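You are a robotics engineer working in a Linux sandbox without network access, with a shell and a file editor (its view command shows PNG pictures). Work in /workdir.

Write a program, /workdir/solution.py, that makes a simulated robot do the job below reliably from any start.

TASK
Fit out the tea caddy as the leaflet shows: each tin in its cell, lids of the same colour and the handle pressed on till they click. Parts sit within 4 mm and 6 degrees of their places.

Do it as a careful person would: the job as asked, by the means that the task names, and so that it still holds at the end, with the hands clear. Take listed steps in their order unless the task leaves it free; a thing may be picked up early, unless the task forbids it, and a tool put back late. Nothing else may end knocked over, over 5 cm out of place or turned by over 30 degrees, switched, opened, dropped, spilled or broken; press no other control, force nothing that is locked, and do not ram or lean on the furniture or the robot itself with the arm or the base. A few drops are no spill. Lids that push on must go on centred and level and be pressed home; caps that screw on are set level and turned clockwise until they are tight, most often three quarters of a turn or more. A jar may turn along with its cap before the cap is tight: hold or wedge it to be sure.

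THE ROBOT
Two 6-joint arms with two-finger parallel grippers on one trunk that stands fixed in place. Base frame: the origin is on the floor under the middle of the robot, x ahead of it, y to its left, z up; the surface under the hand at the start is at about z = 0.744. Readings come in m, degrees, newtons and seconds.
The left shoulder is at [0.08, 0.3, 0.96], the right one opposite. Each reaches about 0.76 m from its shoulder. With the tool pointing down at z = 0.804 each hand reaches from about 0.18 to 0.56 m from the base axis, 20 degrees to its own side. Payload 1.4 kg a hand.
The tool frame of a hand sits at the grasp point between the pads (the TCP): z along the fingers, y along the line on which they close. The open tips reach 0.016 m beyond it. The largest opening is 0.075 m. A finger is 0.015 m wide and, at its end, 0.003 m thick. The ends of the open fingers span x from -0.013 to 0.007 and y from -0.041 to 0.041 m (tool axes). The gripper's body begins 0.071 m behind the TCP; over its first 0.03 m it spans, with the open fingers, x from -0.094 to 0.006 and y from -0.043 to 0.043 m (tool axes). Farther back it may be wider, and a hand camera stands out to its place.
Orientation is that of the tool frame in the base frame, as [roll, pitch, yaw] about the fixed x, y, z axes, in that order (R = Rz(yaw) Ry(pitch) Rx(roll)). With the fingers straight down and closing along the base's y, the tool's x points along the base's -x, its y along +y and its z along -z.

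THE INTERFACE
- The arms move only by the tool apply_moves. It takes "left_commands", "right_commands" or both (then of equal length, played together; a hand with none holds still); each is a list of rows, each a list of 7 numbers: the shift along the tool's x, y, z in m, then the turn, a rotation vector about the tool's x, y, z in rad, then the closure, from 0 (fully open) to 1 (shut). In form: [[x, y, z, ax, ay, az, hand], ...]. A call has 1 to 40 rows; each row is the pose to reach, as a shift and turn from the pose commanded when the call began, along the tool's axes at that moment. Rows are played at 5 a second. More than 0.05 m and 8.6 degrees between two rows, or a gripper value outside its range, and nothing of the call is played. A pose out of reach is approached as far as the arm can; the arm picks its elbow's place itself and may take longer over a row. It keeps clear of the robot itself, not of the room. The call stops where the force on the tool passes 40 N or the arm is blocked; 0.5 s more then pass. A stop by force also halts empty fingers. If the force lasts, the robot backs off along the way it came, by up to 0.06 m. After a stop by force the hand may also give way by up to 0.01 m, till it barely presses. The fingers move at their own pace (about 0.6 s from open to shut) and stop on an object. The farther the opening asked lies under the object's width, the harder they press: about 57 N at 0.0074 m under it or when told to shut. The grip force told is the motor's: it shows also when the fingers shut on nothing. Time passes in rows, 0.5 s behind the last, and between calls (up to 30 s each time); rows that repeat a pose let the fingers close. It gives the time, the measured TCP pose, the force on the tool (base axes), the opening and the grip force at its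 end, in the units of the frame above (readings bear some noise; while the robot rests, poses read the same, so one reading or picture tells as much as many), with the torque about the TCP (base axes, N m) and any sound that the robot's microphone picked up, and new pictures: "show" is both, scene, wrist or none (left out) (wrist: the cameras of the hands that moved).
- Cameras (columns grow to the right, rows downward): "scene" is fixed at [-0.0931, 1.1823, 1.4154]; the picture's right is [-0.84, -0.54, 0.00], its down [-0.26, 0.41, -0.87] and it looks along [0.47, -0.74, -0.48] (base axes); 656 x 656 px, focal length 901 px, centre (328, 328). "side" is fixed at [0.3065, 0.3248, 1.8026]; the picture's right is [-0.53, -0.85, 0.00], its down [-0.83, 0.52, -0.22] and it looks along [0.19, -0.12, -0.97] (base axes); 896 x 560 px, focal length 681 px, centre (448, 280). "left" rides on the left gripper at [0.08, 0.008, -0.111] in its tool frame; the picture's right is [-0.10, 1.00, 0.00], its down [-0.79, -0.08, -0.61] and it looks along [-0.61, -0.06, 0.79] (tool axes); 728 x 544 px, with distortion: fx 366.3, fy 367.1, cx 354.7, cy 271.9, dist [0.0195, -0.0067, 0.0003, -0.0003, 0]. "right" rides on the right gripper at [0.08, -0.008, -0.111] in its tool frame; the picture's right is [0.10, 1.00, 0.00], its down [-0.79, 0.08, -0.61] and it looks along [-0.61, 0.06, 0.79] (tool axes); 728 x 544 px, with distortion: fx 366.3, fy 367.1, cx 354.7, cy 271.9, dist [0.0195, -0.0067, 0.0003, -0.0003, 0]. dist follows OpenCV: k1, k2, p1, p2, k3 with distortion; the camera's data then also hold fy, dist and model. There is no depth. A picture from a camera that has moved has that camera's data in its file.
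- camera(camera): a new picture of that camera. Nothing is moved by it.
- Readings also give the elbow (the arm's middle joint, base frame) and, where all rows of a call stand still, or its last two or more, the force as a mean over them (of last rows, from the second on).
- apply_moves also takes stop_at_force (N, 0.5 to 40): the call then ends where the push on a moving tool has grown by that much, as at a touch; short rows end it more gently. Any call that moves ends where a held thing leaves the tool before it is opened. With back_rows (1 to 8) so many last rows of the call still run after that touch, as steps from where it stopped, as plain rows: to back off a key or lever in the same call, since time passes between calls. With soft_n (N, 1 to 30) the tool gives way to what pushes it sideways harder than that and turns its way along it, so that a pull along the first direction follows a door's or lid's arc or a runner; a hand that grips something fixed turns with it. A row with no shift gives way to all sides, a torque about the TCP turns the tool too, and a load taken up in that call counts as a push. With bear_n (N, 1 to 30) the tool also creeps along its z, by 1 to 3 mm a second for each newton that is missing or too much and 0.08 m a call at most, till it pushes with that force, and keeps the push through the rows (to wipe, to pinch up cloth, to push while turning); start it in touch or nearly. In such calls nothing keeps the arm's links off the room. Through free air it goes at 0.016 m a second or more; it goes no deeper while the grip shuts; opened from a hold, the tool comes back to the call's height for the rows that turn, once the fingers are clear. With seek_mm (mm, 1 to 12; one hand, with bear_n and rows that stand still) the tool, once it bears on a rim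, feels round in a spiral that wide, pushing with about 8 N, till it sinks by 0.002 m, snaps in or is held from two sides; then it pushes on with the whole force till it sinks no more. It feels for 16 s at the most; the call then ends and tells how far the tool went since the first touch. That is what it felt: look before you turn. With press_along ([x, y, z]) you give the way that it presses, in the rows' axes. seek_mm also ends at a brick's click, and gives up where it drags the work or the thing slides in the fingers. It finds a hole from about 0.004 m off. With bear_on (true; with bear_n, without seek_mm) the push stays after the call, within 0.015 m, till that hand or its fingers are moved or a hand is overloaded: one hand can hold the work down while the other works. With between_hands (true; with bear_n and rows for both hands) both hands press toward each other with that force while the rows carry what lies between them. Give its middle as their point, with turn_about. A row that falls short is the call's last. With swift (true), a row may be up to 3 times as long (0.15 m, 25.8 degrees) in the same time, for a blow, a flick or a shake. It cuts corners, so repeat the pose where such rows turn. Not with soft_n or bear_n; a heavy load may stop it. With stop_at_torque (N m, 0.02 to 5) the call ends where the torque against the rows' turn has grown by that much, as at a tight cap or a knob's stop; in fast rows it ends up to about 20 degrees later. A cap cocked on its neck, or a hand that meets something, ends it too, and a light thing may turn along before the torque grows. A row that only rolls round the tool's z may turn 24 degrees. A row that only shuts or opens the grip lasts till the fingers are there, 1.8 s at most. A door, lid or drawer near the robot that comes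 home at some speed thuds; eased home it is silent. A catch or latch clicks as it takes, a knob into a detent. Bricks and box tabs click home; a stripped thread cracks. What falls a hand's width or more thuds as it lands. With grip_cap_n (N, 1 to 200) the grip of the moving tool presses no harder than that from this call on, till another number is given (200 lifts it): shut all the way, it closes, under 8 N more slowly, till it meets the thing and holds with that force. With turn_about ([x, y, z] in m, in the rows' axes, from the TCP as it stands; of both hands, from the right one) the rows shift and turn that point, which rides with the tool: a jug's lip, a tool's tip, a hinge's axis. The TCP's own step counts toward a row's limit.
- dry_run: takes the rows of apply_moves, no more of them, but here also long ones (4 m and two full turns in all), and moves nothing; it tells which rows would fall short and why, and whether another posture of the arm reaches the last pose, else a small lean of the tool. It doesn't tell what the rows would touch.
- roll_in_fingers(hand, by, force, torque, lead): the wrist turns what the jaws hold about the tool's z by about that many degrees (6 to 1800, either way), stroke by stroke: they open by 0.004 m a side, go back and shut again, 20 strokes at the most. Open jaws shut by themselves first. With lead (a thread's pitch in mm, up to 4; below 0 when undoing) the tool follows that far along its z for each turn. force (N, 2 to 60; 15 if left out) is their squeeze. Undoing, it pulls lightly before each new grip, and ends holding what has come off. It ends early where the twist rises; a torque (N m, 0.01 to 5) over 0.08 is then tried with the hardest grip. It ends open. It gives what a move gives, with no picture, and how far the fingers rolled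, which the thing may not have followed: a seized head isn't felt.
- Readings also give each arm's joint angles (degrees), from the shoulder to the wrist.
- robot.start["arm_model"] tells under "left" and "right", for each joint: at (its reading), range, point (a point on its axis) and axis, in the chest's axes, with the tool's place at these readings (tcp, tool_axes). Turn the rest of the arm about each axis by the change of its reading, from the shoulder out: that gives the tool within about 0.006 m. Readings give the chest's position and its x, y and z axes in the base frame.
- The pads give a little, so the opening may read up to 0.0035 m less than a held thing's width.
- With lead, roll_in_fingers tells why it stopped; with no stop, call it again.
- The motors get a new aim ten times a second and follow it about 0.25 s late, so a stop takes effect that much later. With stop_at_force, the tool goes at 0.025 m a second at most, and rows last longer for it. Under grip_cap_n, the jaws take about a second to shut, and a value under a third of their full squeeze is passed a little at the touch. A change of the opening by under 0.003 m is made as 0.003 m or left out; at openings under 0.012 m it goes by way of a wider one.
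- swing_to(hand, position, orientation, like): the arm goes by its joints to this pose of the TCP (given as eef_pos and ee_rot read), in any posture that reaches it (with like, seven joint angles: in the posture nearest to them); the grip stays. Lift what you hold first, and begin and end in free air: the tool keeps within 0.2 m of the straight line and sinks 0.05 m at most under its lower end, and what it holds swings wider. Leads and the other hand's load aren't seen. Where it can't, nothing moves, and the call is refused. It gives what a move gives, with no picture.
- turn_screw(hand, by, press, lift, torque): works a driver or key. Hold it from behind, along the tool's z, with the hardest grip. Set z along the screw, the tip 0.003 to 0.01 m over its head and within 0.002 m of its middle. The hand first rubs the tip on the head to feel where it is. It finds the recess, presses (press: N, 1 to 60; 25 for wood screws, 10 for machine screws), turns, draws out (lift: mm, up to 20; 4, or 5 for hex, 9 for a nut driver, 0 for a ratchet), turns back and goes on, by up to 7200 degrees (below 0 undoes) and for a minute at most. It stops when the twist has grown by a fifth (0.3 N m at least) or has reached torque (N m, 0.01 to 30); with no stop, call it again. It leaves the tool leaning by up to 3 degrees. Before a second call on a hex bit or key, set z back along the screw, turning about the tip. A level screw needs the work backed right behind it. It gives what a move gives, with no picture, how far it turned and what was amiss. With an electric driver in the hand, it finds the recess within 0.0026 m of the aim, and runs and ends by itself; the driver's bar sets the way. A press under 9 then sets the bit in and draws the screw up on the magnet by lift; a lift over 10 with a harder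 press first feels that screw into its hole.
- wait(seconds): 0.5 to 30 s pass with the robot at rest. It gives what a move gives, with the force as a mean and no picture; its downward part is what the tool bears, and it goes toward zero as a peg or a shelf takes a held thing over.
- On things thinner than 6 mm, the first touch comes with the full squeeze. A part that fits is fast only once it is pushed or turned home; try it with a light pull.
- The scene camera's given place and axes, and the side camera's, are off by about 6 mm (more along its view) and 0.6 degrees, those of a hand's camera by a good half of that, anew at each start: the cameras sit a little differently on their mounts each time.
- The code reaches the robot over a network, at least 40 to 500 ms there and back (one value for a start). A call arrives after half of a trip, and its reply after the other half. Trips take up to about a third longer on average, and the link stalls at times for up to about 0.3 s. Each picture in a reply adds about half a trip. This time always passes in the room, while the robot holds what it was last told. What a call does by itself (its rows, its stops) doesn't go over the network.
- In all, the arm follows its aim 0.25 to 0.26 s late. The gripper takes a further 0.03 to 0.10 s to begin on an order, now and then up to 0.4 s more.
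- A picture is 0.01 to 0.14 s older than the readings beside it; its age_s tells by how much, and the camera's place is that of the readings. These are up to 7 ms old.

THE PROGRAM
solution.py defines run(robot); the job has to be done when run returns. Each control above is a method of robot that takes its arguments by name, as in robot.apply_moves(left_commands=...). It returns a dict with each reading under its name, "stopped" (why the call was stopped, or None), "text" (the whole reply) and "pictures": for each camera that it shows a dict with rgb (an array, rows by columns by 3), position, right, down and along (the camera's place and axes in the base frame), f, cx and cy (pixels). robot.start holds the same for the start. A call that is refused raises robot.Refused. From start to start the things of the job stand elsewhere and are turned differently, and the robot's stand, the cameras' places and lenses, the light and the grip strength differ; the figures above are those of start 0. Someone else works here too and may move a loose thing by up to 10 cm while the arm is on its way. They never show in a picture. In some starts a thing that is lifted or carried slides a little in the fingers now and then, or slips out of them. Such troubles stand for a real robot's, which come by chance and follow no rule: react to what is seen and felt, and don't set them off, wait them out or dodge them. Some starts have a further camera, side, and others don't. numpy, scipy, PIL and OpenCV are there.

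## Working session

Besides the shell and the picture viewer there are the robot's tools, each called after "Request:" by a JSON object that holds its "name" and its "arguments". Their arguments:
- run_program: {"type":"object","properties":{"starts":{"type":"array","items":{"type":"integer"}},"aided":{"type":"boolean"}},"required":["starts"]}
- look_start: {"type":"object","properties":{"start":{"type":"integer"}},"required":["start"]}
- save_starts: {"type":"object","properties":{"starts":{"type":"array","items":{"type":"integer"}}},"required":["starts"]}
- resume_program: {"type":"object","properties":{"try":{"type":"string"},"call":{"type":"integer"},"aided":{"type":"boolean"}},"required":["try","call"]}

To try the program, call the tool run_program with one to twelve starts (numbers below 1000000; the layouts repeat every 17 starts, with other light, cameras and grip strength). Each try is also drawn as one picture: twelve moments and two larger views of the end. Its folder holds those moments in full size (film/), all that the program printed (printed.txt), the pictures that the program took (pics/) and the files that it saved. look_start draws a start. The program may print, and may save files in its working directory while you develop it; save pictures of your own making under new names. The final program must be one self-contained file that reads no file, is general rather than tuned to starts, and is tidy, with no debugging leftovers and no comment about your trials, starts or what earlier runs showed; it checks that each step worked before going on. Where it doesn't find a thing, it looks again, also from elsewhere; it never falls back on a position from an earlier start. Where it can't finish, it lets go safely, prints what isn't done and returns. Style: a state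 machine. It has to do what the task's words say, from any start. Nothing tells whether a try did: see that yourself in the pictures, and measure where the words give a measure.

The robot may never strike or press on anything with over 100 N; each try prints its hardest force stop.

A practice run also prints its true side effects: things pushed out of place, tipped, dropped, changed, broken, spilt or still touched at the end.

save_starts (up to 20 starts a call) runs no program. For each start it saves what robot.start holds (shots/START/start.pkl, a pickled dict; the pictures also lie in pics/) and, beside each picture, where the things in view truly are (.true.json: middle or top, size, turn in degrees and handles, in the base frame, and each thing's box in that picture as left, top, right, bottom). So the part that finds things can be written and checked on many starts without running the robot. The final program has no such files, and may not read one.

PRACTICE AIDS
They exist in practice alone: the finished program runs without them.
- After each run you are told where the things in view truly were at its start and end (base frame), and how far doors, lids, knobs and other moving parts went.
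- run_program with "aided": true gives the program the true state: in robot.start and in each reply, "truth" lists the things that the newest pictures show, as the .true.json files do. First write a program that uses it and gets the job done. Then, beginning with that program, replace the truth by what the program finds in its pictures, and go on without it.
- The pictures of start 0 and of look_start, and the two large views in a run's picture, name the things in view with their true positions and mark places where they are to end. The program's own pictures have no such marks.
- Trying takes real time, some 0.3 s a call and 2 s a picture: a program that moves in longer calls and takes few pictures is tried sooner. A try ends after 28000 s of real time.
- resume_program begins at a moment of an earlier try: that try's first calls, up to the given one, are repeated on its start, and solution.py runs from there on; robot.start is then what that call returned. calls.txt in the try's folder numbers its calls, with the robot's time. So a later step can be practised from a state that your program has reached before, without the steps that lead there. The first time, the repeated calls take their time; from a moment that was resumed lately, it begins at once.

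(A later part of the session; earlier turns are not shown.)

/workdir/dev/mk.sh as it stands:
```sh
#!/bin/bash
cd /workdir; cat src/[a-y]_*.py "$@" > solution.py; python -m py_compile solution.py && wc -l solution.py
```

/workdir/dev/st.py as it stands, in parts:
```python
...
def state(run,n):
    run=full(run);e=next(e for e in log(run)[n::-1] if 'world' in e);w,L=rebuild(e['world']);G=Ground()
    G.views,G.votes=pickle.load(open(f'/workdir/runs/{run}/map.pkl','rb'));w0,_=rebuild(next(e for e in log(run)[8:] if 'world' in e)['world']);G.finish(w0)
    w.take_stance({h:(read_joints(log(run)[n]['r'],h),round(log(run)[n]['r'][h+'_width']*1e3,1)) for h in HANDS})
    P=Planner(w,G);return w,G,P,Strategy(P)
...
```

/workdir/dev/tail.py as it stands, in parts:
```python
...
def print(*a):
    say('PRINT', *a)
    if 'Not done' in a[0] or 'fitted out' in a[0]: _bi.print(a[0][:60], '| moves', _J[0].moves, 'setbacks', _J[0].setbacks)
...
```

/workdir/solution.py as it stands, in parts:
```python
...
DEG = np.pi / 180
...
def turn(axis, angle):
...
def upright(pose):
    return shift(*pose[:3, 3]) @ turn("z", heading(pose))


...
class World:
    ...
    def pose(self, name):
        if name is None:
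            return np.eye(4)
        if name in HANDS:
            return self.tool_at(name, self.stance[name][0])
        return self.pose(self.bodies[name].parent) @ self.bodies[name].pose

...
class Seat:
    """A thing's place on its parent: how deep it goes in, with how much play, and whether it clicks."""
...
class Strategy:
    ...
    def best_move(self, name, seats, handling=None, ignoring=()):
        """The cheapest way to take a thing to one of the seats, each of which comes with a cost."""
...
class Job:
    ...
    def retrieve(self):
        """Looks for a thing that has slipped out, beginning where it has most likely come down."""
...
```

```bash
cd /workdir; export OMP_NUM_THREADS=1; dev/mk.sh dev/tail.py && timeout 500 python dev/fake.py 33 | tail -3 | cut -c1-200; cd dev; cat > t.py <<'E'
from st import *
# the handle back in its slot rides with the rack again
w,G,P,S=state('50_1018',407)
J=Job.__new__(Job);J.world,J.strategy=w,S;J.lookout=type('L',(),{'sightings':{}})()
m=S.best_move('handle',[(S.seats['handle'],0)]);J.move=m
J.origin=Seat('rack',upright(w.bodies['handle'].pose),12.8,.8)
J.let_go=lambda:None
def find(n): w.bodies[n].pose=w.bodies[n].pose@turn('z',np.pi)@turn('x',8*DEG);return True
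J.find=find;print(J.retrieve(),w.bodies['handle'].parent)
E
python t.py; cd ..; dev/mk.sh; awk 'length>120' solution.py; cp solution.py dev/solution_051.py; cp -r src src_051; df -h /workdir | tail -1
```

```text
2520 solution.py
The caddy is fitted out. | moves 18 setbacks 0
[277 586] == MOVE handle right -> table cost 2.1 tilt 6 from [ 546. -242.] to [350.  60.]
[369 786] PRINT The caddy is fitted out.
State.CHOOSE rack
2445 solution.py
/dev/vda        252G  9.9G   72G  13% /
```

Request:
{"name": "run_program", "arguments": {"starts": [1024,1025,1026,1027,1028,1029,1030,1031,1032,1033,1034,1035]}}

```text
start 1024: the program ran to its end; ended at 1460 s after 605 calls; force stops 0; side effects: none; picture: runs/051_start1024/film.png
truly, at the start (base frame, m): tea caddy middle [0.498, 0.125, 0.757], turned -80.0 degrees; long divider middle [0.689, -0.09, 0.759], turned -84.0 degrees; short divider middle [0.609, -0.099, 0.759], turned -84.0 degrees; short divider middle [0.649, -0.095, 0.759], turned -84.0 degrees; green tea tin middle [0.45, 0.468, 0.77], turned 117.0 degrees; red tea tin middle [0.429, 0.272, 0.77], turned -7.0 degrees; yellow tea tin middle [0.358, 0.481, 0.77], turned 75.0 degrees; blue tea tin middle [0.559, 0.297, 0.77], turned 87.0 degrees; orange tea tin middle [0.338, 0.374, 0.77], turned -106.0 degrees; purple tea tin middle [0.546, 0.421, 0.77], turned -141.0 degrees; green tin lid middle [0.623, 0.223, 0.742], turned -56.0 degrees; red tin lid middle [0.237, 0.469, 0.742], turned -171.0 degrees; yellow tin lid middle [0.425, -0.077, 0.742], turned -23.0 degrees; blue tin lid middle [0.337, -0.114, 0.742], turned -34.0 degrees; orange tin lid middle [0.486, -0.213, 0.742], turned -107.0 degrees; purple tin lid middle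 [0.244, 0.383, 0.742], turned 91.0 degrees
truly, at the end (base frame, m): tea caddy middle [0.494, 0.125, 0.757], turned -81.0 degrees; long divider middle [0.493, 0.125, 0.76], turned -81.0 degrees; short divider middle [0.488, 0.154, 0.76], turned 9.0 degrees; short divider middle [0.498, 0.096, 0.76], turned 9.0 degrees; green tea tin middle [0.512, 0.189, 0.776], turned 87.0 degrees; red tea tin middle [0.52, 0.132, 0.776], turned -17.0 degrees; yellow tea tin middle [0.529, 0.073, 0.776], turned 144.0 degrees; blue tea tin middle [0.453, 0.18, 0.776], turned -117.0 degrees; orange tea tin middle [0.463, 0.121, 0.776], turned -8.0 degrees; purple tea tin middle [0.472, 0.063, 0.776], turned 178.0 degrees; green tin lid middle [0.512, 0.189, 0.81], turned -87.0 degrees; red tin lid middle [0.52, 0.132, 0.81], turned 171.0 degrees; yellow tin lid middle [0.529, 0.073, 0.81], turned 126.0 degrees; blue tin lid middle [0.453, 0.18, 0.81], turned 155.0 degrees; orange tin lid middle [0.463, 0.121, 0.81], turned -72.0 degrees; purple tin lid middle [0.472, 0.063, 0.81], turned -103.0 degrees
LIFT: stopped in row 10 (left hand): the held thing left the tool; the commanded pose is now the measured one
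The caddy is fitted out.

start 1025: the program ran to its end; ended at 1508 s after 657 calls; force stops 0; side effects: none; picture: runs/051_start1025/film.png
truly, at the start (base frame, m): tea caddy middle [0.608, -0.029, 0.76], turned -78.0 degrees; long divider middle [0.751, -0.257, 0.762], turned -88.0 degrees; short divider middle [0.671, -0.26, 0.762], turned -88.0 degrees; short divider middle [0.711, -0.258, 0.762], turned -88.0 degrees; green tea tin middle [0.425, 0.292, 0.774], turned -79.0 degrees; red tea tin middle [0.77, 0.048, 0.774], turned -108.0 degrees; yellow tea tin middle [0.652, 0.154, 0.774], turned 66.0 degrees; blue tea tin middle [0.779, 0.262, 0.774], turned -120.0 degrees; orange tea tin middle [0.496, 0.13, 0.774], turned 52.0 degrees; purple tea tin middle [0.662, 0.318, 0.774], turned -115.0 degrees; green tin lid middle [0.567, -0.203, 0.745], turned -137.0 degrees; red tin lid middle [0.363, 0.066, 0.745], turned -95.0 degrees; yellow tin lid middle [0.583, -0.344, 0.745], turned 114.0 degrees; blue tin lid middle [0.461, -0.185, 0.745], turned -158.0 degrees; orange tin lid middle [0.602, -0.451, 0.745], turned -19.0 degrees; purple tin lid middle [0.459, 0.003, 0.745], turned -156.0 degrees
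truly, at the end (base frame, m): tea caddy middle [0.459, -0.009, 0.76], turned -90.0 degrees; long divider middle [0.458, -0.009, 0.763], turned -90.0 degrees; short divider middle [0.459, 0.021, 0.763], turned 180.0 degrees; short divider middle [0.459, -0.038, 0.763], turned 180.0 degrees; green tea tin middle [0.486, 0.05, 0.78], turned 60.0 degrees; red tea tin middle [0.486, -0.007, 0.78], turned -179.0 degrees; yellow tea tin middle [0.874, -0.28, 0.763], turned 155.0 degrees; blue tea tin middle [0.428, 0.05, 0.78], turned -120.0 degrees; orange tea tin middle [0.428, -0.008, 0.78], turned 22.0 degrees; purple tea tin middle [0.428, -0.066, 0.78], turned -175.0 degrees; green tin lid middle [0.486, 0.05, 0.813], turned -127.0 degrees; red tin lid middle [0.486, -0.007, 0.813], turned -45.0 degrees; yellow tin lid middle [0.53, -0.428, 0.745], turned -56.0 degrees; blue tin lid middle [0.428, 0.05, 0.813], turned -18.0 degrees; orange tin lid middle [0.428, -0.008, 0.813], turned -50.0 degrees; purple tin lid middle [0.428, -0.066, 0.813], turned -87.0 degrees
CARRY: stopped in row 15 (left hand): the held thing left the tool; the commanded pose is now the measured one
Not done: yellow tin, yellow lid

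start 1026: the program ran to its end; ended at 1380 s after 602 calls; force stops 0; side effects: none; picture: runs/051_start1026/film.png
truly, at the start (base frame, m): tea caddy middle [0.503, -0.001, 0.755], turned -92.0 degrees; long divider middle [0.559, -0.288, 0.757], turned -86.0 degrees; short divider middle [0.479, -0.293, 0.757], turned -86.0 degrees; short divider middle [0.519, -0.29, 0.757], turned -86.0 degrees; green tea tin middle [0.336, 0.335, 0.768], turned 132.0 degrees; red tea tin middle [0.518, 0.18, 0.768], turned -149.0 degrees; yellow tea tin middle [0.426, 0.212, 0.768], turned -85.0 degrees; blue tea tin middle [0.512, 0.381, 0.768], turned -80.0 degrees; orange tea tin middle [0.623, 0.277, 0.768], turned 144.0 degrees; purple tea tin middle [0.61, 0.184, 0.768], turned 125.0 degrees; green tin lid middle [0.37, -0.051, 0.74], turned 148.0 degrees; red tin lid middle [0.333, 0.059, 0.74], turned -41.0 degrees; yellow tin lid middle [0.395, -0.206, 0.74], turned 73.0 degrees; blue tin lid middle [0.734, -0.266, 0.74], turned 31.0 degrees; orange tin lid middle [0.309, -0.255, 0.74], turned -91.0 degrees; purple tin lid middle [0.307, -0.163, 0.74], turned 63.0 degrees
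truly, at the end (base frame, m): tea caddy middle [0.498, 0.0, 0.755], turned -92.0 degrees; long divider middle [0.498, 0.0, 0.758], turned 88.0 degrees; short divider middle [0.497, -0.029, 0.758], turned -2.0 degrees; short divider middle [0.499, 0.03, 0.758], turned -2.0 degrees; green tea tin middle [0.528, 0.058, 0.774], turned 30.0 degrees; red tea tin middle [0.525, -0.002, 0.774], turned 168.0 degrees; yellow tea tin middle [0.523, -0.059, 0.774], turned -89.0 degrees; blue tea tin middle [0.469, 0.059, 0.774], turned -168.0 degrees; orange tea tin middle [0.466, 0.002, 0.774], turned -120.0 degrees; purple tea tin middle [0.464, -0.056, 0.774], turned 93.0 degrees; green tin lid middle [0.528, 0.058, 0.808], turned 136.0 degrees; red tin lid middle [0.525, -0.002, 0.808], turned -44.0 degrees; yellow tin lid middle [0.523, -0.059, 0.808], turned 130.0 degrees; blue tin lid middle [0.469, 0.059, 0.808], turned 80.0 degrees; orange tin lid middle [0.466, 0.002, 0.808], turned -154.0 degrees; purple tin lid middle [0.464, -0.056, 0.808], turned 161.0 degrees
LIFT: stopped in row 8 (right hand): the held thing left the tool; the commanded pose is now the measured one
The caddy is fitted out.

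start 1027: the program ran to its end; ended at 1318 s after 568 calls; force stops 0; side effects: none; picture: runs/051_start1027/film.png
truly, at the start (base frame, m): tea caddy middle [0.534, 0.052, 0.759], turned -96.0 degrees; long divider middle [0.62, -0.194, 0.761], turned -86.0 degrees; short divider middle [0.54, -0.2, 0.761], turned -86.0 degrees; short divider middle [0.58, -0.197, 0.761], turned -86.0 degrees; green tea tin middle [0.421, 0.395, 0.772], turned -47.0 degrees; red tea tin middle [0.655, 0.363, 0.772], turned 42.0 degrees; yellow tea tin middle [0.402, 0.172, 0.772], turned 159.0 degrees; blue tea tin middle [0.592, 0.257, 0.772], turned 1.0 degrees; orange tea tin middle [0.39, 0.261, 0.772], turned -178.0 degrees; purple tea tin middle [0.473, 0.258, 0.772], turned 76.0 degrees; green tin lid middle [0.366, -0.048, 0.744], turned 89.0 degrees; red tin lid middle [0.672, 0.071, 0.744], turned 164.0 degrees; yellow tin lid middle [0.458, -0.363, 0.744], turned -97.0 degrees; blue tin lid middle [0.381, -0.259, 0.744], turned 170.0 degrees; orange tin lid middle [0.453, -0.255, 0.744], turned -99.0 degrees; purple tin lid middle [0.41, 0.028, 0.744], turned 3.0 degrees
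truly, at the end (base frame, m): tea caddy middle [0.528, 0.049, 0.759], turned -96.0 degrees; long divider middle [0.528, 0.049, 0.762], turned -96.0 degrees; short divider middle [0.531, 0.078, 0.762], turned -6.0 degrees; short divider middle [0.525, 0.02, 0.762], turned 174.0 degrees; green tea tin middle [0.562, 0.106, 0.778], turned -74.0 degrees; red tea tin middle [0.555, 0.048, 0.778], turned -19.0 degrees; yellow tea tin middle [0.549, -0.015, 0.778], turned 143.0 degrees; blue tea tin middle [0.503, 0.109, 0.778], turned -16.0 degrees; orange tea tin middle [0.497, 0.053, 0.778], turned 125.0 degrees; purple tea tin middle [0.49, -0.006, 0.778], turned -159.0 degrees; green tin lid middle [0.562, 0.106, 0.812], turned 102.0 degrees; red tin lid middle [0.555, 0.048, 0.812], turned 136.0 degrees; yellow tin lid middle [0.549, -0.015, 0.812], turned -3.0 degrees; blue tin lid middle [0.503, 0.109, 0.812], turned -136.0 degrees; orange tin lid middle [0.497, 0.053, 0.812], turned -139.0 degrees; purple tin lid middle [0.49, -0.006, 0.812], turned -43.0 degrees
The caddy is fitted out.

start 1028: the program ran to its end; ended at 1483 s after 566 calls; force stops 0; side effects: none; picture: runs/051_start1028/film.png
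truly, at the start (base frame, m): tea caddy middle [0.544, 0.033, 0.771], turned -99.0 degrees; long divider middle [0.595, -0.239, 0.773], turned -95.0 degrees; short divider middle [0.515, -0.232, 0.773], turned -95.0 degrees; short divider middle [0.555, -0.236, 0.773], turned -95.0 degrees; green tea tin middle [0.594, 0.245, 0.784], turned 81.0 degrees; red tea tin middle [0.43, 0.446, 0.784], turned 11.0 degrees; yellow tea tin middle [0.678, 0.024, 0.784], turned -85.0 degrees; blue tea tin middle [0.521, 0.359, 0.784], turned 102.0 degrees; orange tea tin middle [0.335, 0.352, 0.784], turned -72.0 degrees; purple tea tin middle [0.676, 0.36, 0.784], turned 75.0 degrees; green tin lid middle [0.394, 0.112, 0.756], turned 19.0 degrees; red tin lid middle [0.418, 0.2, 0.756], turned -9.0 degrees; yellow tin lid middle [0.4, -0.201, 0.756], turned 3.0 degrees; blue tin lid middle [0.39, -0.106, 0.756], turned 99.0 degrees; orange tin lid middle [0.384, 0.003, 0.756], turned -67.0 degrees; purple tin lid middle [0.417, 0.307, 0.756], turned -166.0 degrees
truly, at the end (base frame, m): tea caddy middle [0.495, 0.011, 0.771], turned -98.0 degrees; long divider middle [0.494, 0.011, 0.774], turned -98.0 degrees; short divider middle [0.499, 0.04, 0.774], turned 172.0 degrees; short divider middle [0.49, -0.018, 0.774], turned 172.0 degrees; green tea tin middle [0.53, 0.067, 0.79], turned 63.0 degrees; red tea tin middle [0.522, 0.009, 0.79], turned -75.0 degrees; yellow tea tin middle [0.514, -0.053, 0.79], turned -94.0 degrees; blue tea tin middle [0.472, 0.073, 0.79], turned 11.0 degrees; orange tea tin middle [0.464, 0.017, 0.79], turned 80.0 degrees; purple tea tin middle [0.456, -0.042, 0.79], turned 109.0 degrees; green tin lid middle [0.53, 0.067, 0.824],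 turned 10.0 degrees; red tin lid middle [0.522, 0.009, 0.824], turned 11.0 degrees; yellow tin lid middle [0.514, -0.053, 0.824], turned 25.0 degrees; blue tin lid middle [0.472, 0.073, 0.824], turned 120.0 degrees; orange tin lid middle [0.464, 0.017, 0.824], turned -53.0 degrees; purple tin lid middle [0.456, -0.042, 0.824], turned 145.0 degrees
The caddy is fitted out.

start 1029: the program ran to its end; ended at 1538 s after 545 calls; force stops 0; side effects: none; picture: runs/051_start1029/film.png
truly, at the start (base frame, m): tea caddy middle [0.532, 0.141, 0.761], turned -85.0 degrees; long divider middle [0.615, -0.157, 0.763], turned -94.0 degrees; short divider middle [0.535, -0.152, 0.763], turned -94.0 degrees; short divider middle [0.575, -0.155, 0.763], turned -94.0 degrees; green tea tin middle [0.657, 0.455, 0.774], turned 79.0 degrees; red tea tin middle [0.642, 0.352, 0.774], turned -136.0 degrees; yellow tea tin middle [0.397, 0.436, 0.774], turned -161.0 degrees; blue tea tin middle [0.461, 0.336, 0.774], turned -121.0 degrees; orange tea tin middle [0.362, 0.212, 0.774], turned -99.0 degrees; purple tea tin middle [0.706, 0.245, 0.774], turned 144.0 degrees; green tin lid middle [0.473, -0.024, 0.746], turned -21.0 degrees; red tin lid middle [0.381, 0.34, 0.746], turned -87.0 degrees; yellow tin lid middle [0.39, -0.049, 0.746], turned -98.0 degrees; blue tin lid middle [0.401, -0.21, 0.746], turned -92.0 degrees; orange tin lid middle [0.381, -0.13, 0.746], turned -61.0 degrees; purple tin lid middle [0.394, 0.092, 0.746], turned -21.0 degrees
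truly, at the end (base frame, m): tea caddy middle [0.479, 0.077, 0.761], turned -96.0 degrees; long divider middle [0.479, 0.077, 0.764], turned -96.0 degrees; short divider middle [0.475, 0.048, 0.764], turned 174.0 degrees; short divider middle [0.482, 0.106, 0.764], turned -6.0 degrees; green tea tin middle [0.512, 0.134, 0.78], turned 54.0 degrees; red tea tin middle [0.506, 0.076, 0.78], turned 159.0 degrees; yellow tea tin middle [0.5, 0.018, 0.78], turned 113.0 degrees; blue tea tin middle [0.454, 0.137, 0.78], turned -52.0 degrees; orange tea tin middle [0.448, 0.082, 0.78], turned -163.0 degrees; purple tea tin middle [0.442, 0.024, 0.78], turned -179.0 degrees; green tin lid middle [0.512, 0.134, 0.814], turned 151.0 degrees; red tin lid middle [0.506, 0.076, 0.814], turned 126.0 degrees; yellow tin lid middle [0.5, 0.018, 0.814], turned -115.0 degrees; blue tin lid middle [0.454, 0.137, 0.814], turned -31.0 degrees; orange tin lid middle [0.448, 0.082, 0.814], turned -27.0 degrees; purple tin lid middle [0.442, 0.024, 0.814], turned -57.0 degrees
The caddy is fitted out.

start 1030: the program ran to its end; ended at 1661 s after 616 calls; force stops 0; side effects: none; picture: runs/051_start1030/film.png
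truly, at the start (base frame, m): tea caddy middle [0.589, 0.099, 0.769], turned -105.0 degrees; long divider middle [0.57, -0.166, 0.771], turned -101.0 degrees; short divider middle [0.491, -0.15, 0.771], turned -101.0 degrees; short divider middle [0.531, -0.158, 0.771], turned -101.0 degrees; green tea tin middle [0.493, 0.503, 0.782], turned 131.0 degrees; red tea tin middle [0.753, 0.211, 0.782], turned 7.0 degrees; yellow tea tin middle [0.544, 0.361, 0.782], turned 153.0 degrees; blue tea tin middle [0.716, 0.053, 0.782], turned 108.0 degrees; orange tea tin middle [0.681, 0.45, 0.782], turned 3.0 degrees; purple tea tin middle [0.472, 0.183, 0.782], turned 46.0 degrees; green tin lid middle [0.439, -0.003, 0.754], turned 5.0 degrees; red tin lid middle [0.368, 0.181, 0.754], turned 164.0 degrees; yellow tin lid middle [0.44, -0.312, 0.754], turned -146.0 degrees; blue tin lid middle [0.793, -0.158, 0.754], turned -36.0 degrees; orange tin lid middle [0.337, -0.13, 0.754], turned -81.0 degrees; purple tin lid middle [0.454, 0.364, 0.754], turned -61.0 degrees
truly, at the end (base frame, m): tea caddy middle [0.457, 0.074, 0.769], turned -93.0 degrees; long divider middle [0.457, 0.074, 0.772], turned -93.0 degrees; short divider middle [0.455, 0.045, 0.772], turned 177.0 degrees; short divider middle [0.459, 0.103, 0.772], turned 177.0 degrees; green tea tin middle [0.487, 0.133, 0.788], turned 96.0 degrees; red tea tin middle [0.485, 0.074, 0.788], turned -76.0 degrees; yellow tea tin middle [0.481, 0.014, 0.788], turned 98.0 degrees; blue tea tin middle [0.429, 0.132, 0.788], turned 142.0 degrees; orange tea tin middle [0.426, 0.076, 0.788], turned 20.0 degrees; purple tea tin middle [0.423, 0.018, 0.788], turned 112.0 degrees; green tin lid middle [0.487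, 0.133, 0.822], turned 123.0 degrees; red tin lid middle [0.485, 0.074, 0.822], turned 151.0 degrees; yellow tin lid middle [0.481, 0.014, 0.822], turned -90.0 degrees; blue tin lid middle [0.429, 0.132, 0.822], turned -7.0 degrees; orange tin lid middle [0.426, 0.076, 0.822], turned -55.0 degrees; purple tin lid middle [0.423, 0.018, 0.822], turned -130.0 degrees
LIFT: stopped in row 7 (right hand): the held thing left the tool; the commanded pose is now the measured one
Not done: handle

start 1031: the program ran to its end; ended at 1412 s after 524 calls; force stops 0; side effects: none; picture: runs/051_start1031/film.png
truly, at the start (base frame, m): tea caddy middle [0.54, 0.212, 0.761], turned -101.0 degrees; long divider middle [0.559, -0.073, 0.763], turned -93.0 degrees; short divider middle [0.479, -0.069, 0.763], turned -93.0 degrees; short divider middle [0.519, -0.071, 0.763], turned -93.0 degrees; green tea tin middle [0.605, 0.385, 0.774], turned -143.0 degrees; red tea tin middle [0.494, 0.48, 0.774], turned 117.0 degrees; yellow tea tin middle [0.424, 0.272, 0.774], turned 103.0 degrees; blue tea tin middle [0.381, 0.163, 0.774], turned -118.0 degrees; orange tea tin middle [0.734, 0.48, 0.774], turned 65.0 degrees; purple tea tin middle [0.588, 0.498, 0.774], turned -59.0 degrees; green tin lid middle [0.41, 0.034, 0.746], turned 137.0 degrees; red tin lid middle [0.404, 0.383, 0.746], turned -28.0 degrees; yellow tin lid middle [0.669, 0.248, 0.746], turned -106.0 degrees; blue tin lid middle [0.365, -0.06, 0.746], turned -132.0 degrees; orange tin lid middle [0.33, -0.244, 0.746], turned -172.0 degrees; purple tin lid middle [0.306, 0.07, 0.746], turned -170.0 degrees
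truly, at the end (base frame, m): tea caddy middle [0.495, 0.174, 0.761], turned -113.0 degrees; long divider middle [0.494, 0.174, 0.764], turned 67.0 degrees; short divider middle [0.483, 0.147, 0.764], turned -23.0 degrees; short divider middle [0.506, 0.201, 0.764], turned -23.0 degrees; green tea tin middle [0.542, 0.217, 0.78], turned -158.0 degrees; red tea tin middle [0.523, 0.163, 0.78], turned 75.0 degrees; yellow tea tin middle [0.498, 0.108, 0.78], turned -179.0 degrees; blue tea tin middle [0.489, 0.241, 0.78], turned -121.0 degrees; orange tea tin middle [0.465, 0.184, 0.78], turned 60.0 degrees; purple tea tin middle [0.444, 0.134, 0.78], turned -162.0 degrees; green tin lid middle [0.542, 0.217, 0.814], turned 153.0 degrees; red tin lid middle [0.523, 0.163, 0.814], turned -121.0 degrees; yellow tin lid middle [0.498, 0.108, 0.814], turned -149.0 degrees; blue tin lid middle [0.489, 0.241, 0.814], turned -165.0 degrees; orange tin lid middle [0.465, 0.184, 0.814], turned -94.0 degrees; purple tin lid middle [0.444, 0.134, 0.814], turned 178.0 degrees
The caddy is fitted out.

start 1032: the program ran to its end; ended at 2693 s after 1117 calls; force stops 0; side effects: none; picture: runs/051_start1032/film.png
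truly, at the start (base frame, m): tea caddy middle [0.65, 0.062, 0.753], turned -81.0 degrees; long divider middle [0.777, -0.203, 0.755], turned -65.0 degrees; short divider middle [0.704, -0.236, 0.755], turned -65.0 degrees; short divider middle [0.741, -0.219, 0.755], turned -65.0 degrees; green tea tin middle [0.549, 0.309, 0.766], turned -107.0 degrees; red tea tin middle [0.636, 0.273, 0.766], turned 16.0 degrees; yellow tea tin middle [0.565, 0.227, 0.766], turned 161.0 degrees; blue tea tin middle [0.806, 0.106, 0.766], turned -87.0 degrees; orange tea tin middle [0.466, 0.25, 0.766], turned 62.0 degrees; purple tea tin middle [0.74, 0.241, 0.766], turned 166.0 degrees; green tin lid middle [0.532, -0.03, 0.738], turned 116.0 degrees; red tin lid middle [0.441, 0.149, 0.738], turned -133.0 degrees; yellow tin lid middle [0.5, 0.062, 0.738], turned -61.0 degrees; blue tin lid middle [0.557, -0.299, 0.738], turned -12.0 degrees; orange tin lid middle [0.598, -0.151, 0.738], turned -163.0 degrees; purple tin lid middle [0.5, -0.173, 0.738], turned 180.0 degrees
truly, at the end (base frame, m): tea caddy middle [0.504, -0.037, 0.753], turned -79.0 degrees; long divider middle [0.504, -0.037, 0.756], turned 101.0 degrees; short divider middle [0.498, -0.007, 0.756], turned 11.0 degrees; short divider middle [0.509, -0.065, 0.756], turned 11.0 degrees; green tea tin middle [0.521, 0.026, 0.772], turned -141.0 degrees; red tea tin middle [0.53, -0.029, 0.772], turned -32.0 degrees; yellow tea tin middle [0.541, -0.087, 0.772], turned 112.0 degrees; blue tea tin middle [0.806, 0.106, 0.766], turned -87.0 degrees; orange tea tin middle [0.473, -0.041, 0.772], turned -146.0 degrees; purple tea tin middle [0.485, -0.102, 0.772], turned -152.0 degrees; green tin lid middle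 [0.521, 0.026, 0.806], turned 27.0 degrees; red tin lid middle [0.53, -0.029, 0.806], turned -71.0 degrees; yellow tin lid middle [0.541, -0.087, 0.806], turned 40.0 degrees; blue tin lid middle [0.629, -0.072, 0.738], turned -22.0 degrees; orange tin lid middle [0.473, -0.041, 0.806], turned 148.0 degrees; purple tin lid middle [0.485, -0.102, 0.806], turned 141.0 degrees
ENTER: the handle doesn't go in
ENTER: the handle doesn't go in
Not done: blue tin, blue lid

start 1033: the program ran to its end; ended at 3669 s after 1115 calls; force stops 0; side effects: caddy handle is still touched; picture: runs/051_start1033/film.png
truly, at the start (base frame, m): tea caddy middle [0.518, 0.064, 0.769], turned -81.0 degrees; long divider middle [0.665, -0.228, 0.771], turned -80.0 degrees; short divider middle [0.586, -0.241, 0.771], turned -80.0 degrees; short divider middle [0.625, -0.235, 0.771], turned -80.0 degrees; green tea tin middle [0.342, 0.371, 0.782], turned 126.0 degrees; red tea tin middle [0.623, 0.452, 0.782], turned 149.0 degrees; yellow tea tin middle [0.555, 0.253, 0.782], turned -113.0 degrees; blue tea tin middle [0.423, 0.265, 0.782], turned -40.0 degrees; orange tea tin middle [0.541, 0.417, 0.782], turned 160.0 degrees; purple tea tin middle [0.673, 0.189, 0.782], turned 11.0 degrees; green tin lid middle [0.369, -0.033, 0.754], turned -88.0 degrees; red tin lid middle [0.379, 0.078, 0.754], turned 144.0 degrees; yellow tin lid middle [0.497, -0.255, 0.754], turned -70.0 degrees; blue tin lid middle [0.396, -0.111, 0.754], turned -172.0 degrees; orange tin lid middle [0.798, -0.206, 0.754], turned 178.0 degrees; purple tin lid middle [0.336, 0.227, 0.754], turned -127.0 degrees
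truly, at the end (base frame, m): tea caddy middle [0.444, -0.419, 0.769], turned -99.0 degrees; long divider middle [0.444, -0.419, 0.772], turned 81.0 degrees; short divider middle [0.439, -0.448, 0.772], turned -9.0 degrees; short divider middle [0.448, -0.389, 0.772], turned -9.0 degrees; green tea tin middle [0.482, -0.366, 0.788], turned -167.0 degrees; red tea tin middle [0.474, -0.422, 0.788], turned 49.0 degrees; yellow tea tin middle [0.463, -0.482, 0.788], turned -161.0 degrees; blue tea tin middle [0.425, -0.358, 0.788], turned -18.0 degrees; orange tea tin middle [0.414, -0.412, 0.788], turned -90.0 degrees; purple tea tin middle [0.404, -0.472, 0.788], turned 51.0 degrees; green tin lid middle [0.482, -0.366, 0.822], turned 142.0 degrees; red tin lid middle [0.474, -0.422, 0.822], turned 83.0 degrees; yellow tin lid middle [0.463, -0.482, 0.822], turned -158.0 degrees; blue tin lid middle [0.425, -0.358, 0.822], turned -128.0 degrees; orange tin lid middle [0.414, -0.412, 0.822], turned -143.0 degrees; purple tin lid middle [0.404, -0.472, 0.822], turned 143.0 degrees
PRESS: the arm fell short
PRESS: the handle doesn't click
PRESS: the handle doesn't click
ENTER: the handle doesn't get down to the table
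ENTER: the handle doesn't get down to the table
CARRY: the arm fell short
ENTER: the handle doesn't get down to the table
ENTER: the handle doesn't get down to the table
ENTER: the handle doesn't get down to the table
ENTER: the handle doesn't get down to the table
ENTER: the handle doesn't get down to the table
ENTER: the handle doesn't get down to the table
ENTER: the handle doesn't get down to the table
ENTER: the handle doesn't get down to the table
ENTER: the handle doesn't get down to the table
ENTER: the handle doesn't get down to the table
ENTER: the handle doesn't get down to the table
ENTER: the handle doesn't get down to the table
ENTER: the handle doesn't get down to the table
ENTER: the handle doesn't get down to the table
ENTER: the handle doesn't get down to the table
ENTER: the handle doesn't get down to the table
Not done: handle

start 1034: the program ran to its end; ended at 1636 s after 623 calls; force stops 0; side effects: none; picture: runs/051_start1034/film.png
truly, at the start (base frame, m): tea caddy middle [0.725, 0.168, 0.763], turned -111.0 degrees; long divider middle [0.564, -0.251, 0.765], turned -123.0 degrees; short divider middle [0.497, -0.208, 0.765], turned -123.0 degrees; short divider middle [0.531, -0.23, 0.765], turned -123.0 degrees; green tea tin middle [0.443, 0.258, 0.777], turned 3.0 degrees; red tea tin middle [0.588, 0.374, 0.777], turned 49.0 degrees; yellow tea tin middle [0.473, 0.334, 0.777], turned -110.0 degrees; blue tea tin middle [0.598, 0.205, 0.777], turned 143.0 degrees; orange tea tin middle [0.736, 0.361, 0.777], turned 58.0 degrees; purple tea tin middle [0.527, 0.083, 0.777], turned 169.0 degrees; green tin lid middle [0.378, -0.247, 0.748], turned -159.0 degrees; red tin lid middle [0.434, 0.09,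 0.748], turned 77.0 degrees; yellow tin lid middle [0.382, -0.03, 0.748], turned 7.0 degrees; blue tin lid middle [0.544, -0.047, 0.748], turned -38.0 degrees; orange tin lid middle [0.718, -0.256, 0.748], turned -121.0 degrees; purple tin lid middle [0.399, -0.157, 0.748], turned -134.0 degrees
truly, at the end (base frame, m): tea caddy middle [0.51, 0.023, 0.763], turned -99.0 degrees; long divider middle [0.509, 0.023, 0.766], turned -99.0 degrees; short divider middle [0.504, -0.007, 0.766], turned 171.0 degrees; short divider middle [0.514, 0.052, 0.766], turned 171.0 degrees; green tea tin middle [0.546, 0.079, 0.783], turned 160.0 degrees; red tea tin middle [0.537, 0.021, 0.783], turned -18.0 degrees; yellow tea tin middle [0.527, -0.04, 0.783], turned 179.0 degrees; blue tea tin middle [0.488, 0.087, 0.783], turned -134.0 degrees; orange tea tin middle [0.478, 0.025, 0.783], turned 75.0 degrees; purple tea tin middle [0.469, -0.033, 0.783], turned 68.0 degrees; green tin lid middle [0.546, 0.079, 0.816], turned -129.0 degrees; red tin lid middle [0.537, 0.021, 0.816], turned 27.0 degrees; yellow tin lid middle [0.527, -0.04, 0.816], turned 38.0 degrees; blue tin lid middle [0.488, 0.087, 0.816], turned 73.0 degrees; orange tin lid middle [0.478, 0.025, 0.816], turned -90.0 degrees; purple tin lid middle [0.469, -0.033, 0.816], turned -143.0 degrees
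The caddy is fitted out.

start 1035: the program ran to its end; ended at 275 s after 80 calls; force stops 0; side effects: none; picture: runs/051_start1035/film.png
truly, at the start (base frame, m): tea caddy middle [0.497, 0.373, 0.765], turned -166.0 degrees; long divider middle [0.56, 0.047, 0.767], turned -82.0 degrees; short divider middle [0.481, 0.035, 0.767], turned -82.0 degrees; short divider middle [0.521, 0.041, 0.767], turned -82.0 degrees; green tea tin middle [0.549, 0.588, 0.779], turned 95.0 degrees; red tea tin middle [0.4, 0.49, 0.779], turned -101.0 degrees; yellow tea tin middle [0.387, 0.573, 0.779], turned 119.0 degrees; blue tea tin middle [0.332, 0.36, 0.779], turned 70.0 degrees; orange tea tin middle [0.224, 0.401, 0.779], turned 72.0 degrees; purple tea tin middle [0.283, 0.537, 0.779], turned 71.0 degrees; green tin lid middle [0.429, 0.22, 0.75], turned -84.0 degrees; red tin lid middle [0.207, 0.497, 0.75], turned -156.0 degrees; yellow tin lid middle [0.408, -0.087, 0.75], turned 102.0 degrees; blue tin lid middle [0.655, 0.142, 0.75], turned 21.0 degrees; orange tin lid middle [0.326, -0.012, 0.75], turned 89.0 degrees; purple tin lid middle [0.351, 0.112, 0.75], turned 144.0 degrees
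truly, at the end (base frame, m): tea caddy middle [0.497, 0.373, 0.765], turned -166.0 degrees; long divider middle [0.57, 0.046, 0.764], turned -91.0 degrees; short divider middle [0.469, 0.041, 0.767], turned -81.0 degrees; short divider middle [0.509, 0.047, 0.767], turned -81.0 degrees; green tea tin middle [0.549, 0.588, 0.779], turned 95.0 degrees; red tea tin middle [0.4, 0.49, 0.779], turned -101.0 degrees; yellow tea tin middle [0.387, 0.573, 0.779], turned 119.0 degrees; blue tea tin middle [0.332, 0.36, 0.779], turned 70.0 degrees; orange tea tin middle [0.224, 0.401, 0.779], turned 72.0 degrees; purple tea tin middle [0.283, 0.537, 0.779], turned 71.0 degrees; green tin lid middle [0.429, 0.22, 0.75], turned -84.0 degrees; red tin lid middle [0.207, 0.497, 0.75], turned -156.0 degrees; yellow tin lid middle [0.408, -0.087, 0.75], turned 102.0 degrees; blue tin lid middle [0.655, 0.142, 0.75], turned 21.0 degrees; orange tin lid middle [0.326, -0.012, 0.75], turned 89.0 degrees; purple tin lid middle [0.351, 0.112, 0.75], turned 144.0 degrees
LIFT: stopped in row 10 (left hand): the held thing left the tool; the commanded pose is now the measured one
Not done: long divider, first short divider, second short divider, green tin, red tin, yellow tin, blue tin, orange tin, purple tin, green lid, red lid, yellow lid, blue lid, orange lid, purple lid, handle
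```

View /workdir/runs/051_start1033/film.png

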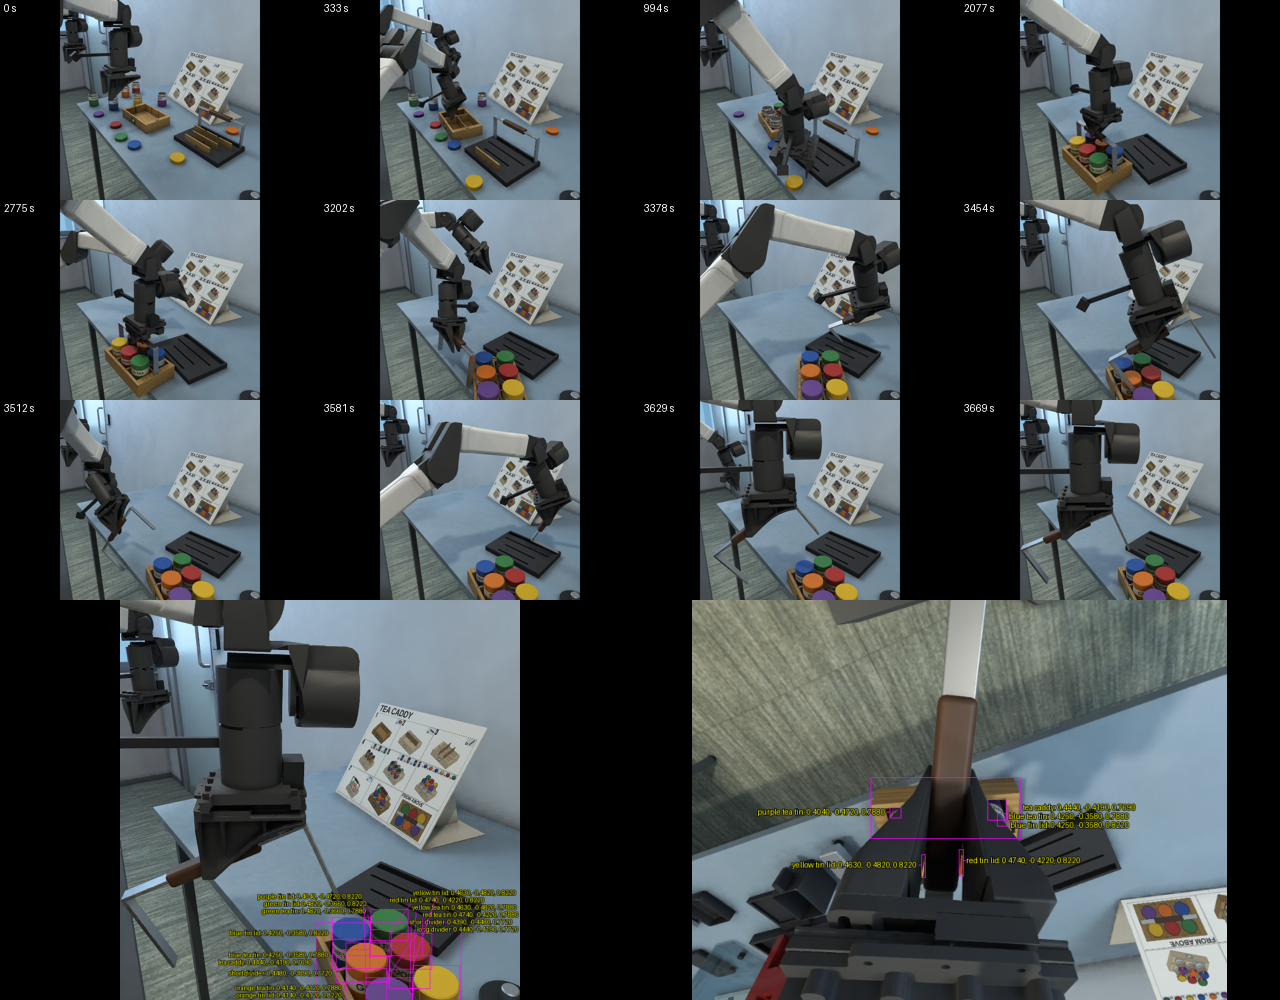

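```bash
cd /workdir; cat > dev/pl.sh <<'E'
#!/bin/bash
# pl.sh run : list of pictures in order
ls /workdir/runs/$1/pics | grep png | sort -n | sed 's/_left.png/l/; s/_right.png/r/; s/_scene.png/s/; s/_side.png/t/' | tr '\n' ' ' | sed -E ':a; s/\b([0-9]+)([a-z]+) \1([a-z])/\1\2\3/g; ta'
E
chmod +x dev/pl.sh; dev/pl.sh 051_start1035; echo; dev/pl.sh 051_start1030 | tail -c 200; echo; dev/pl.sh 051_start1025 | grep -o "[0-9]*lrs" | tr '\n' ' '
```

```text
000lrst 003lr 005lr 008lr 011lr 016l 029lrs 031lrs 033lrs 035lrs 038lrs 041lrs 043lrs 047lrs 051lrs 054lrs 056lrs 060lrs 062lrs 066lrs 068lrs 070lrs 072lrs 074lrs 076lrs 078lrs 081lrs 084lrs 086lrs 088lrs 091lrs 093lrs 095lrs 
03r 605lrs 614lrs 616lrs 618lrs 620lrs 622lrs 625lrs 627lrs 630lrs 633lrs 635lrs 637lrs 640lrs 642lrs 644lrs 646lrs 648lrs 650lrs 653lrs 656lrs 658lrs 661lrs 664lrs 666lrs 668lrs 671lrs 673lrs 675lrs 
000lrs 385lrs 387lrs 389lrs 617lrs 637lrs 718lrs 
```

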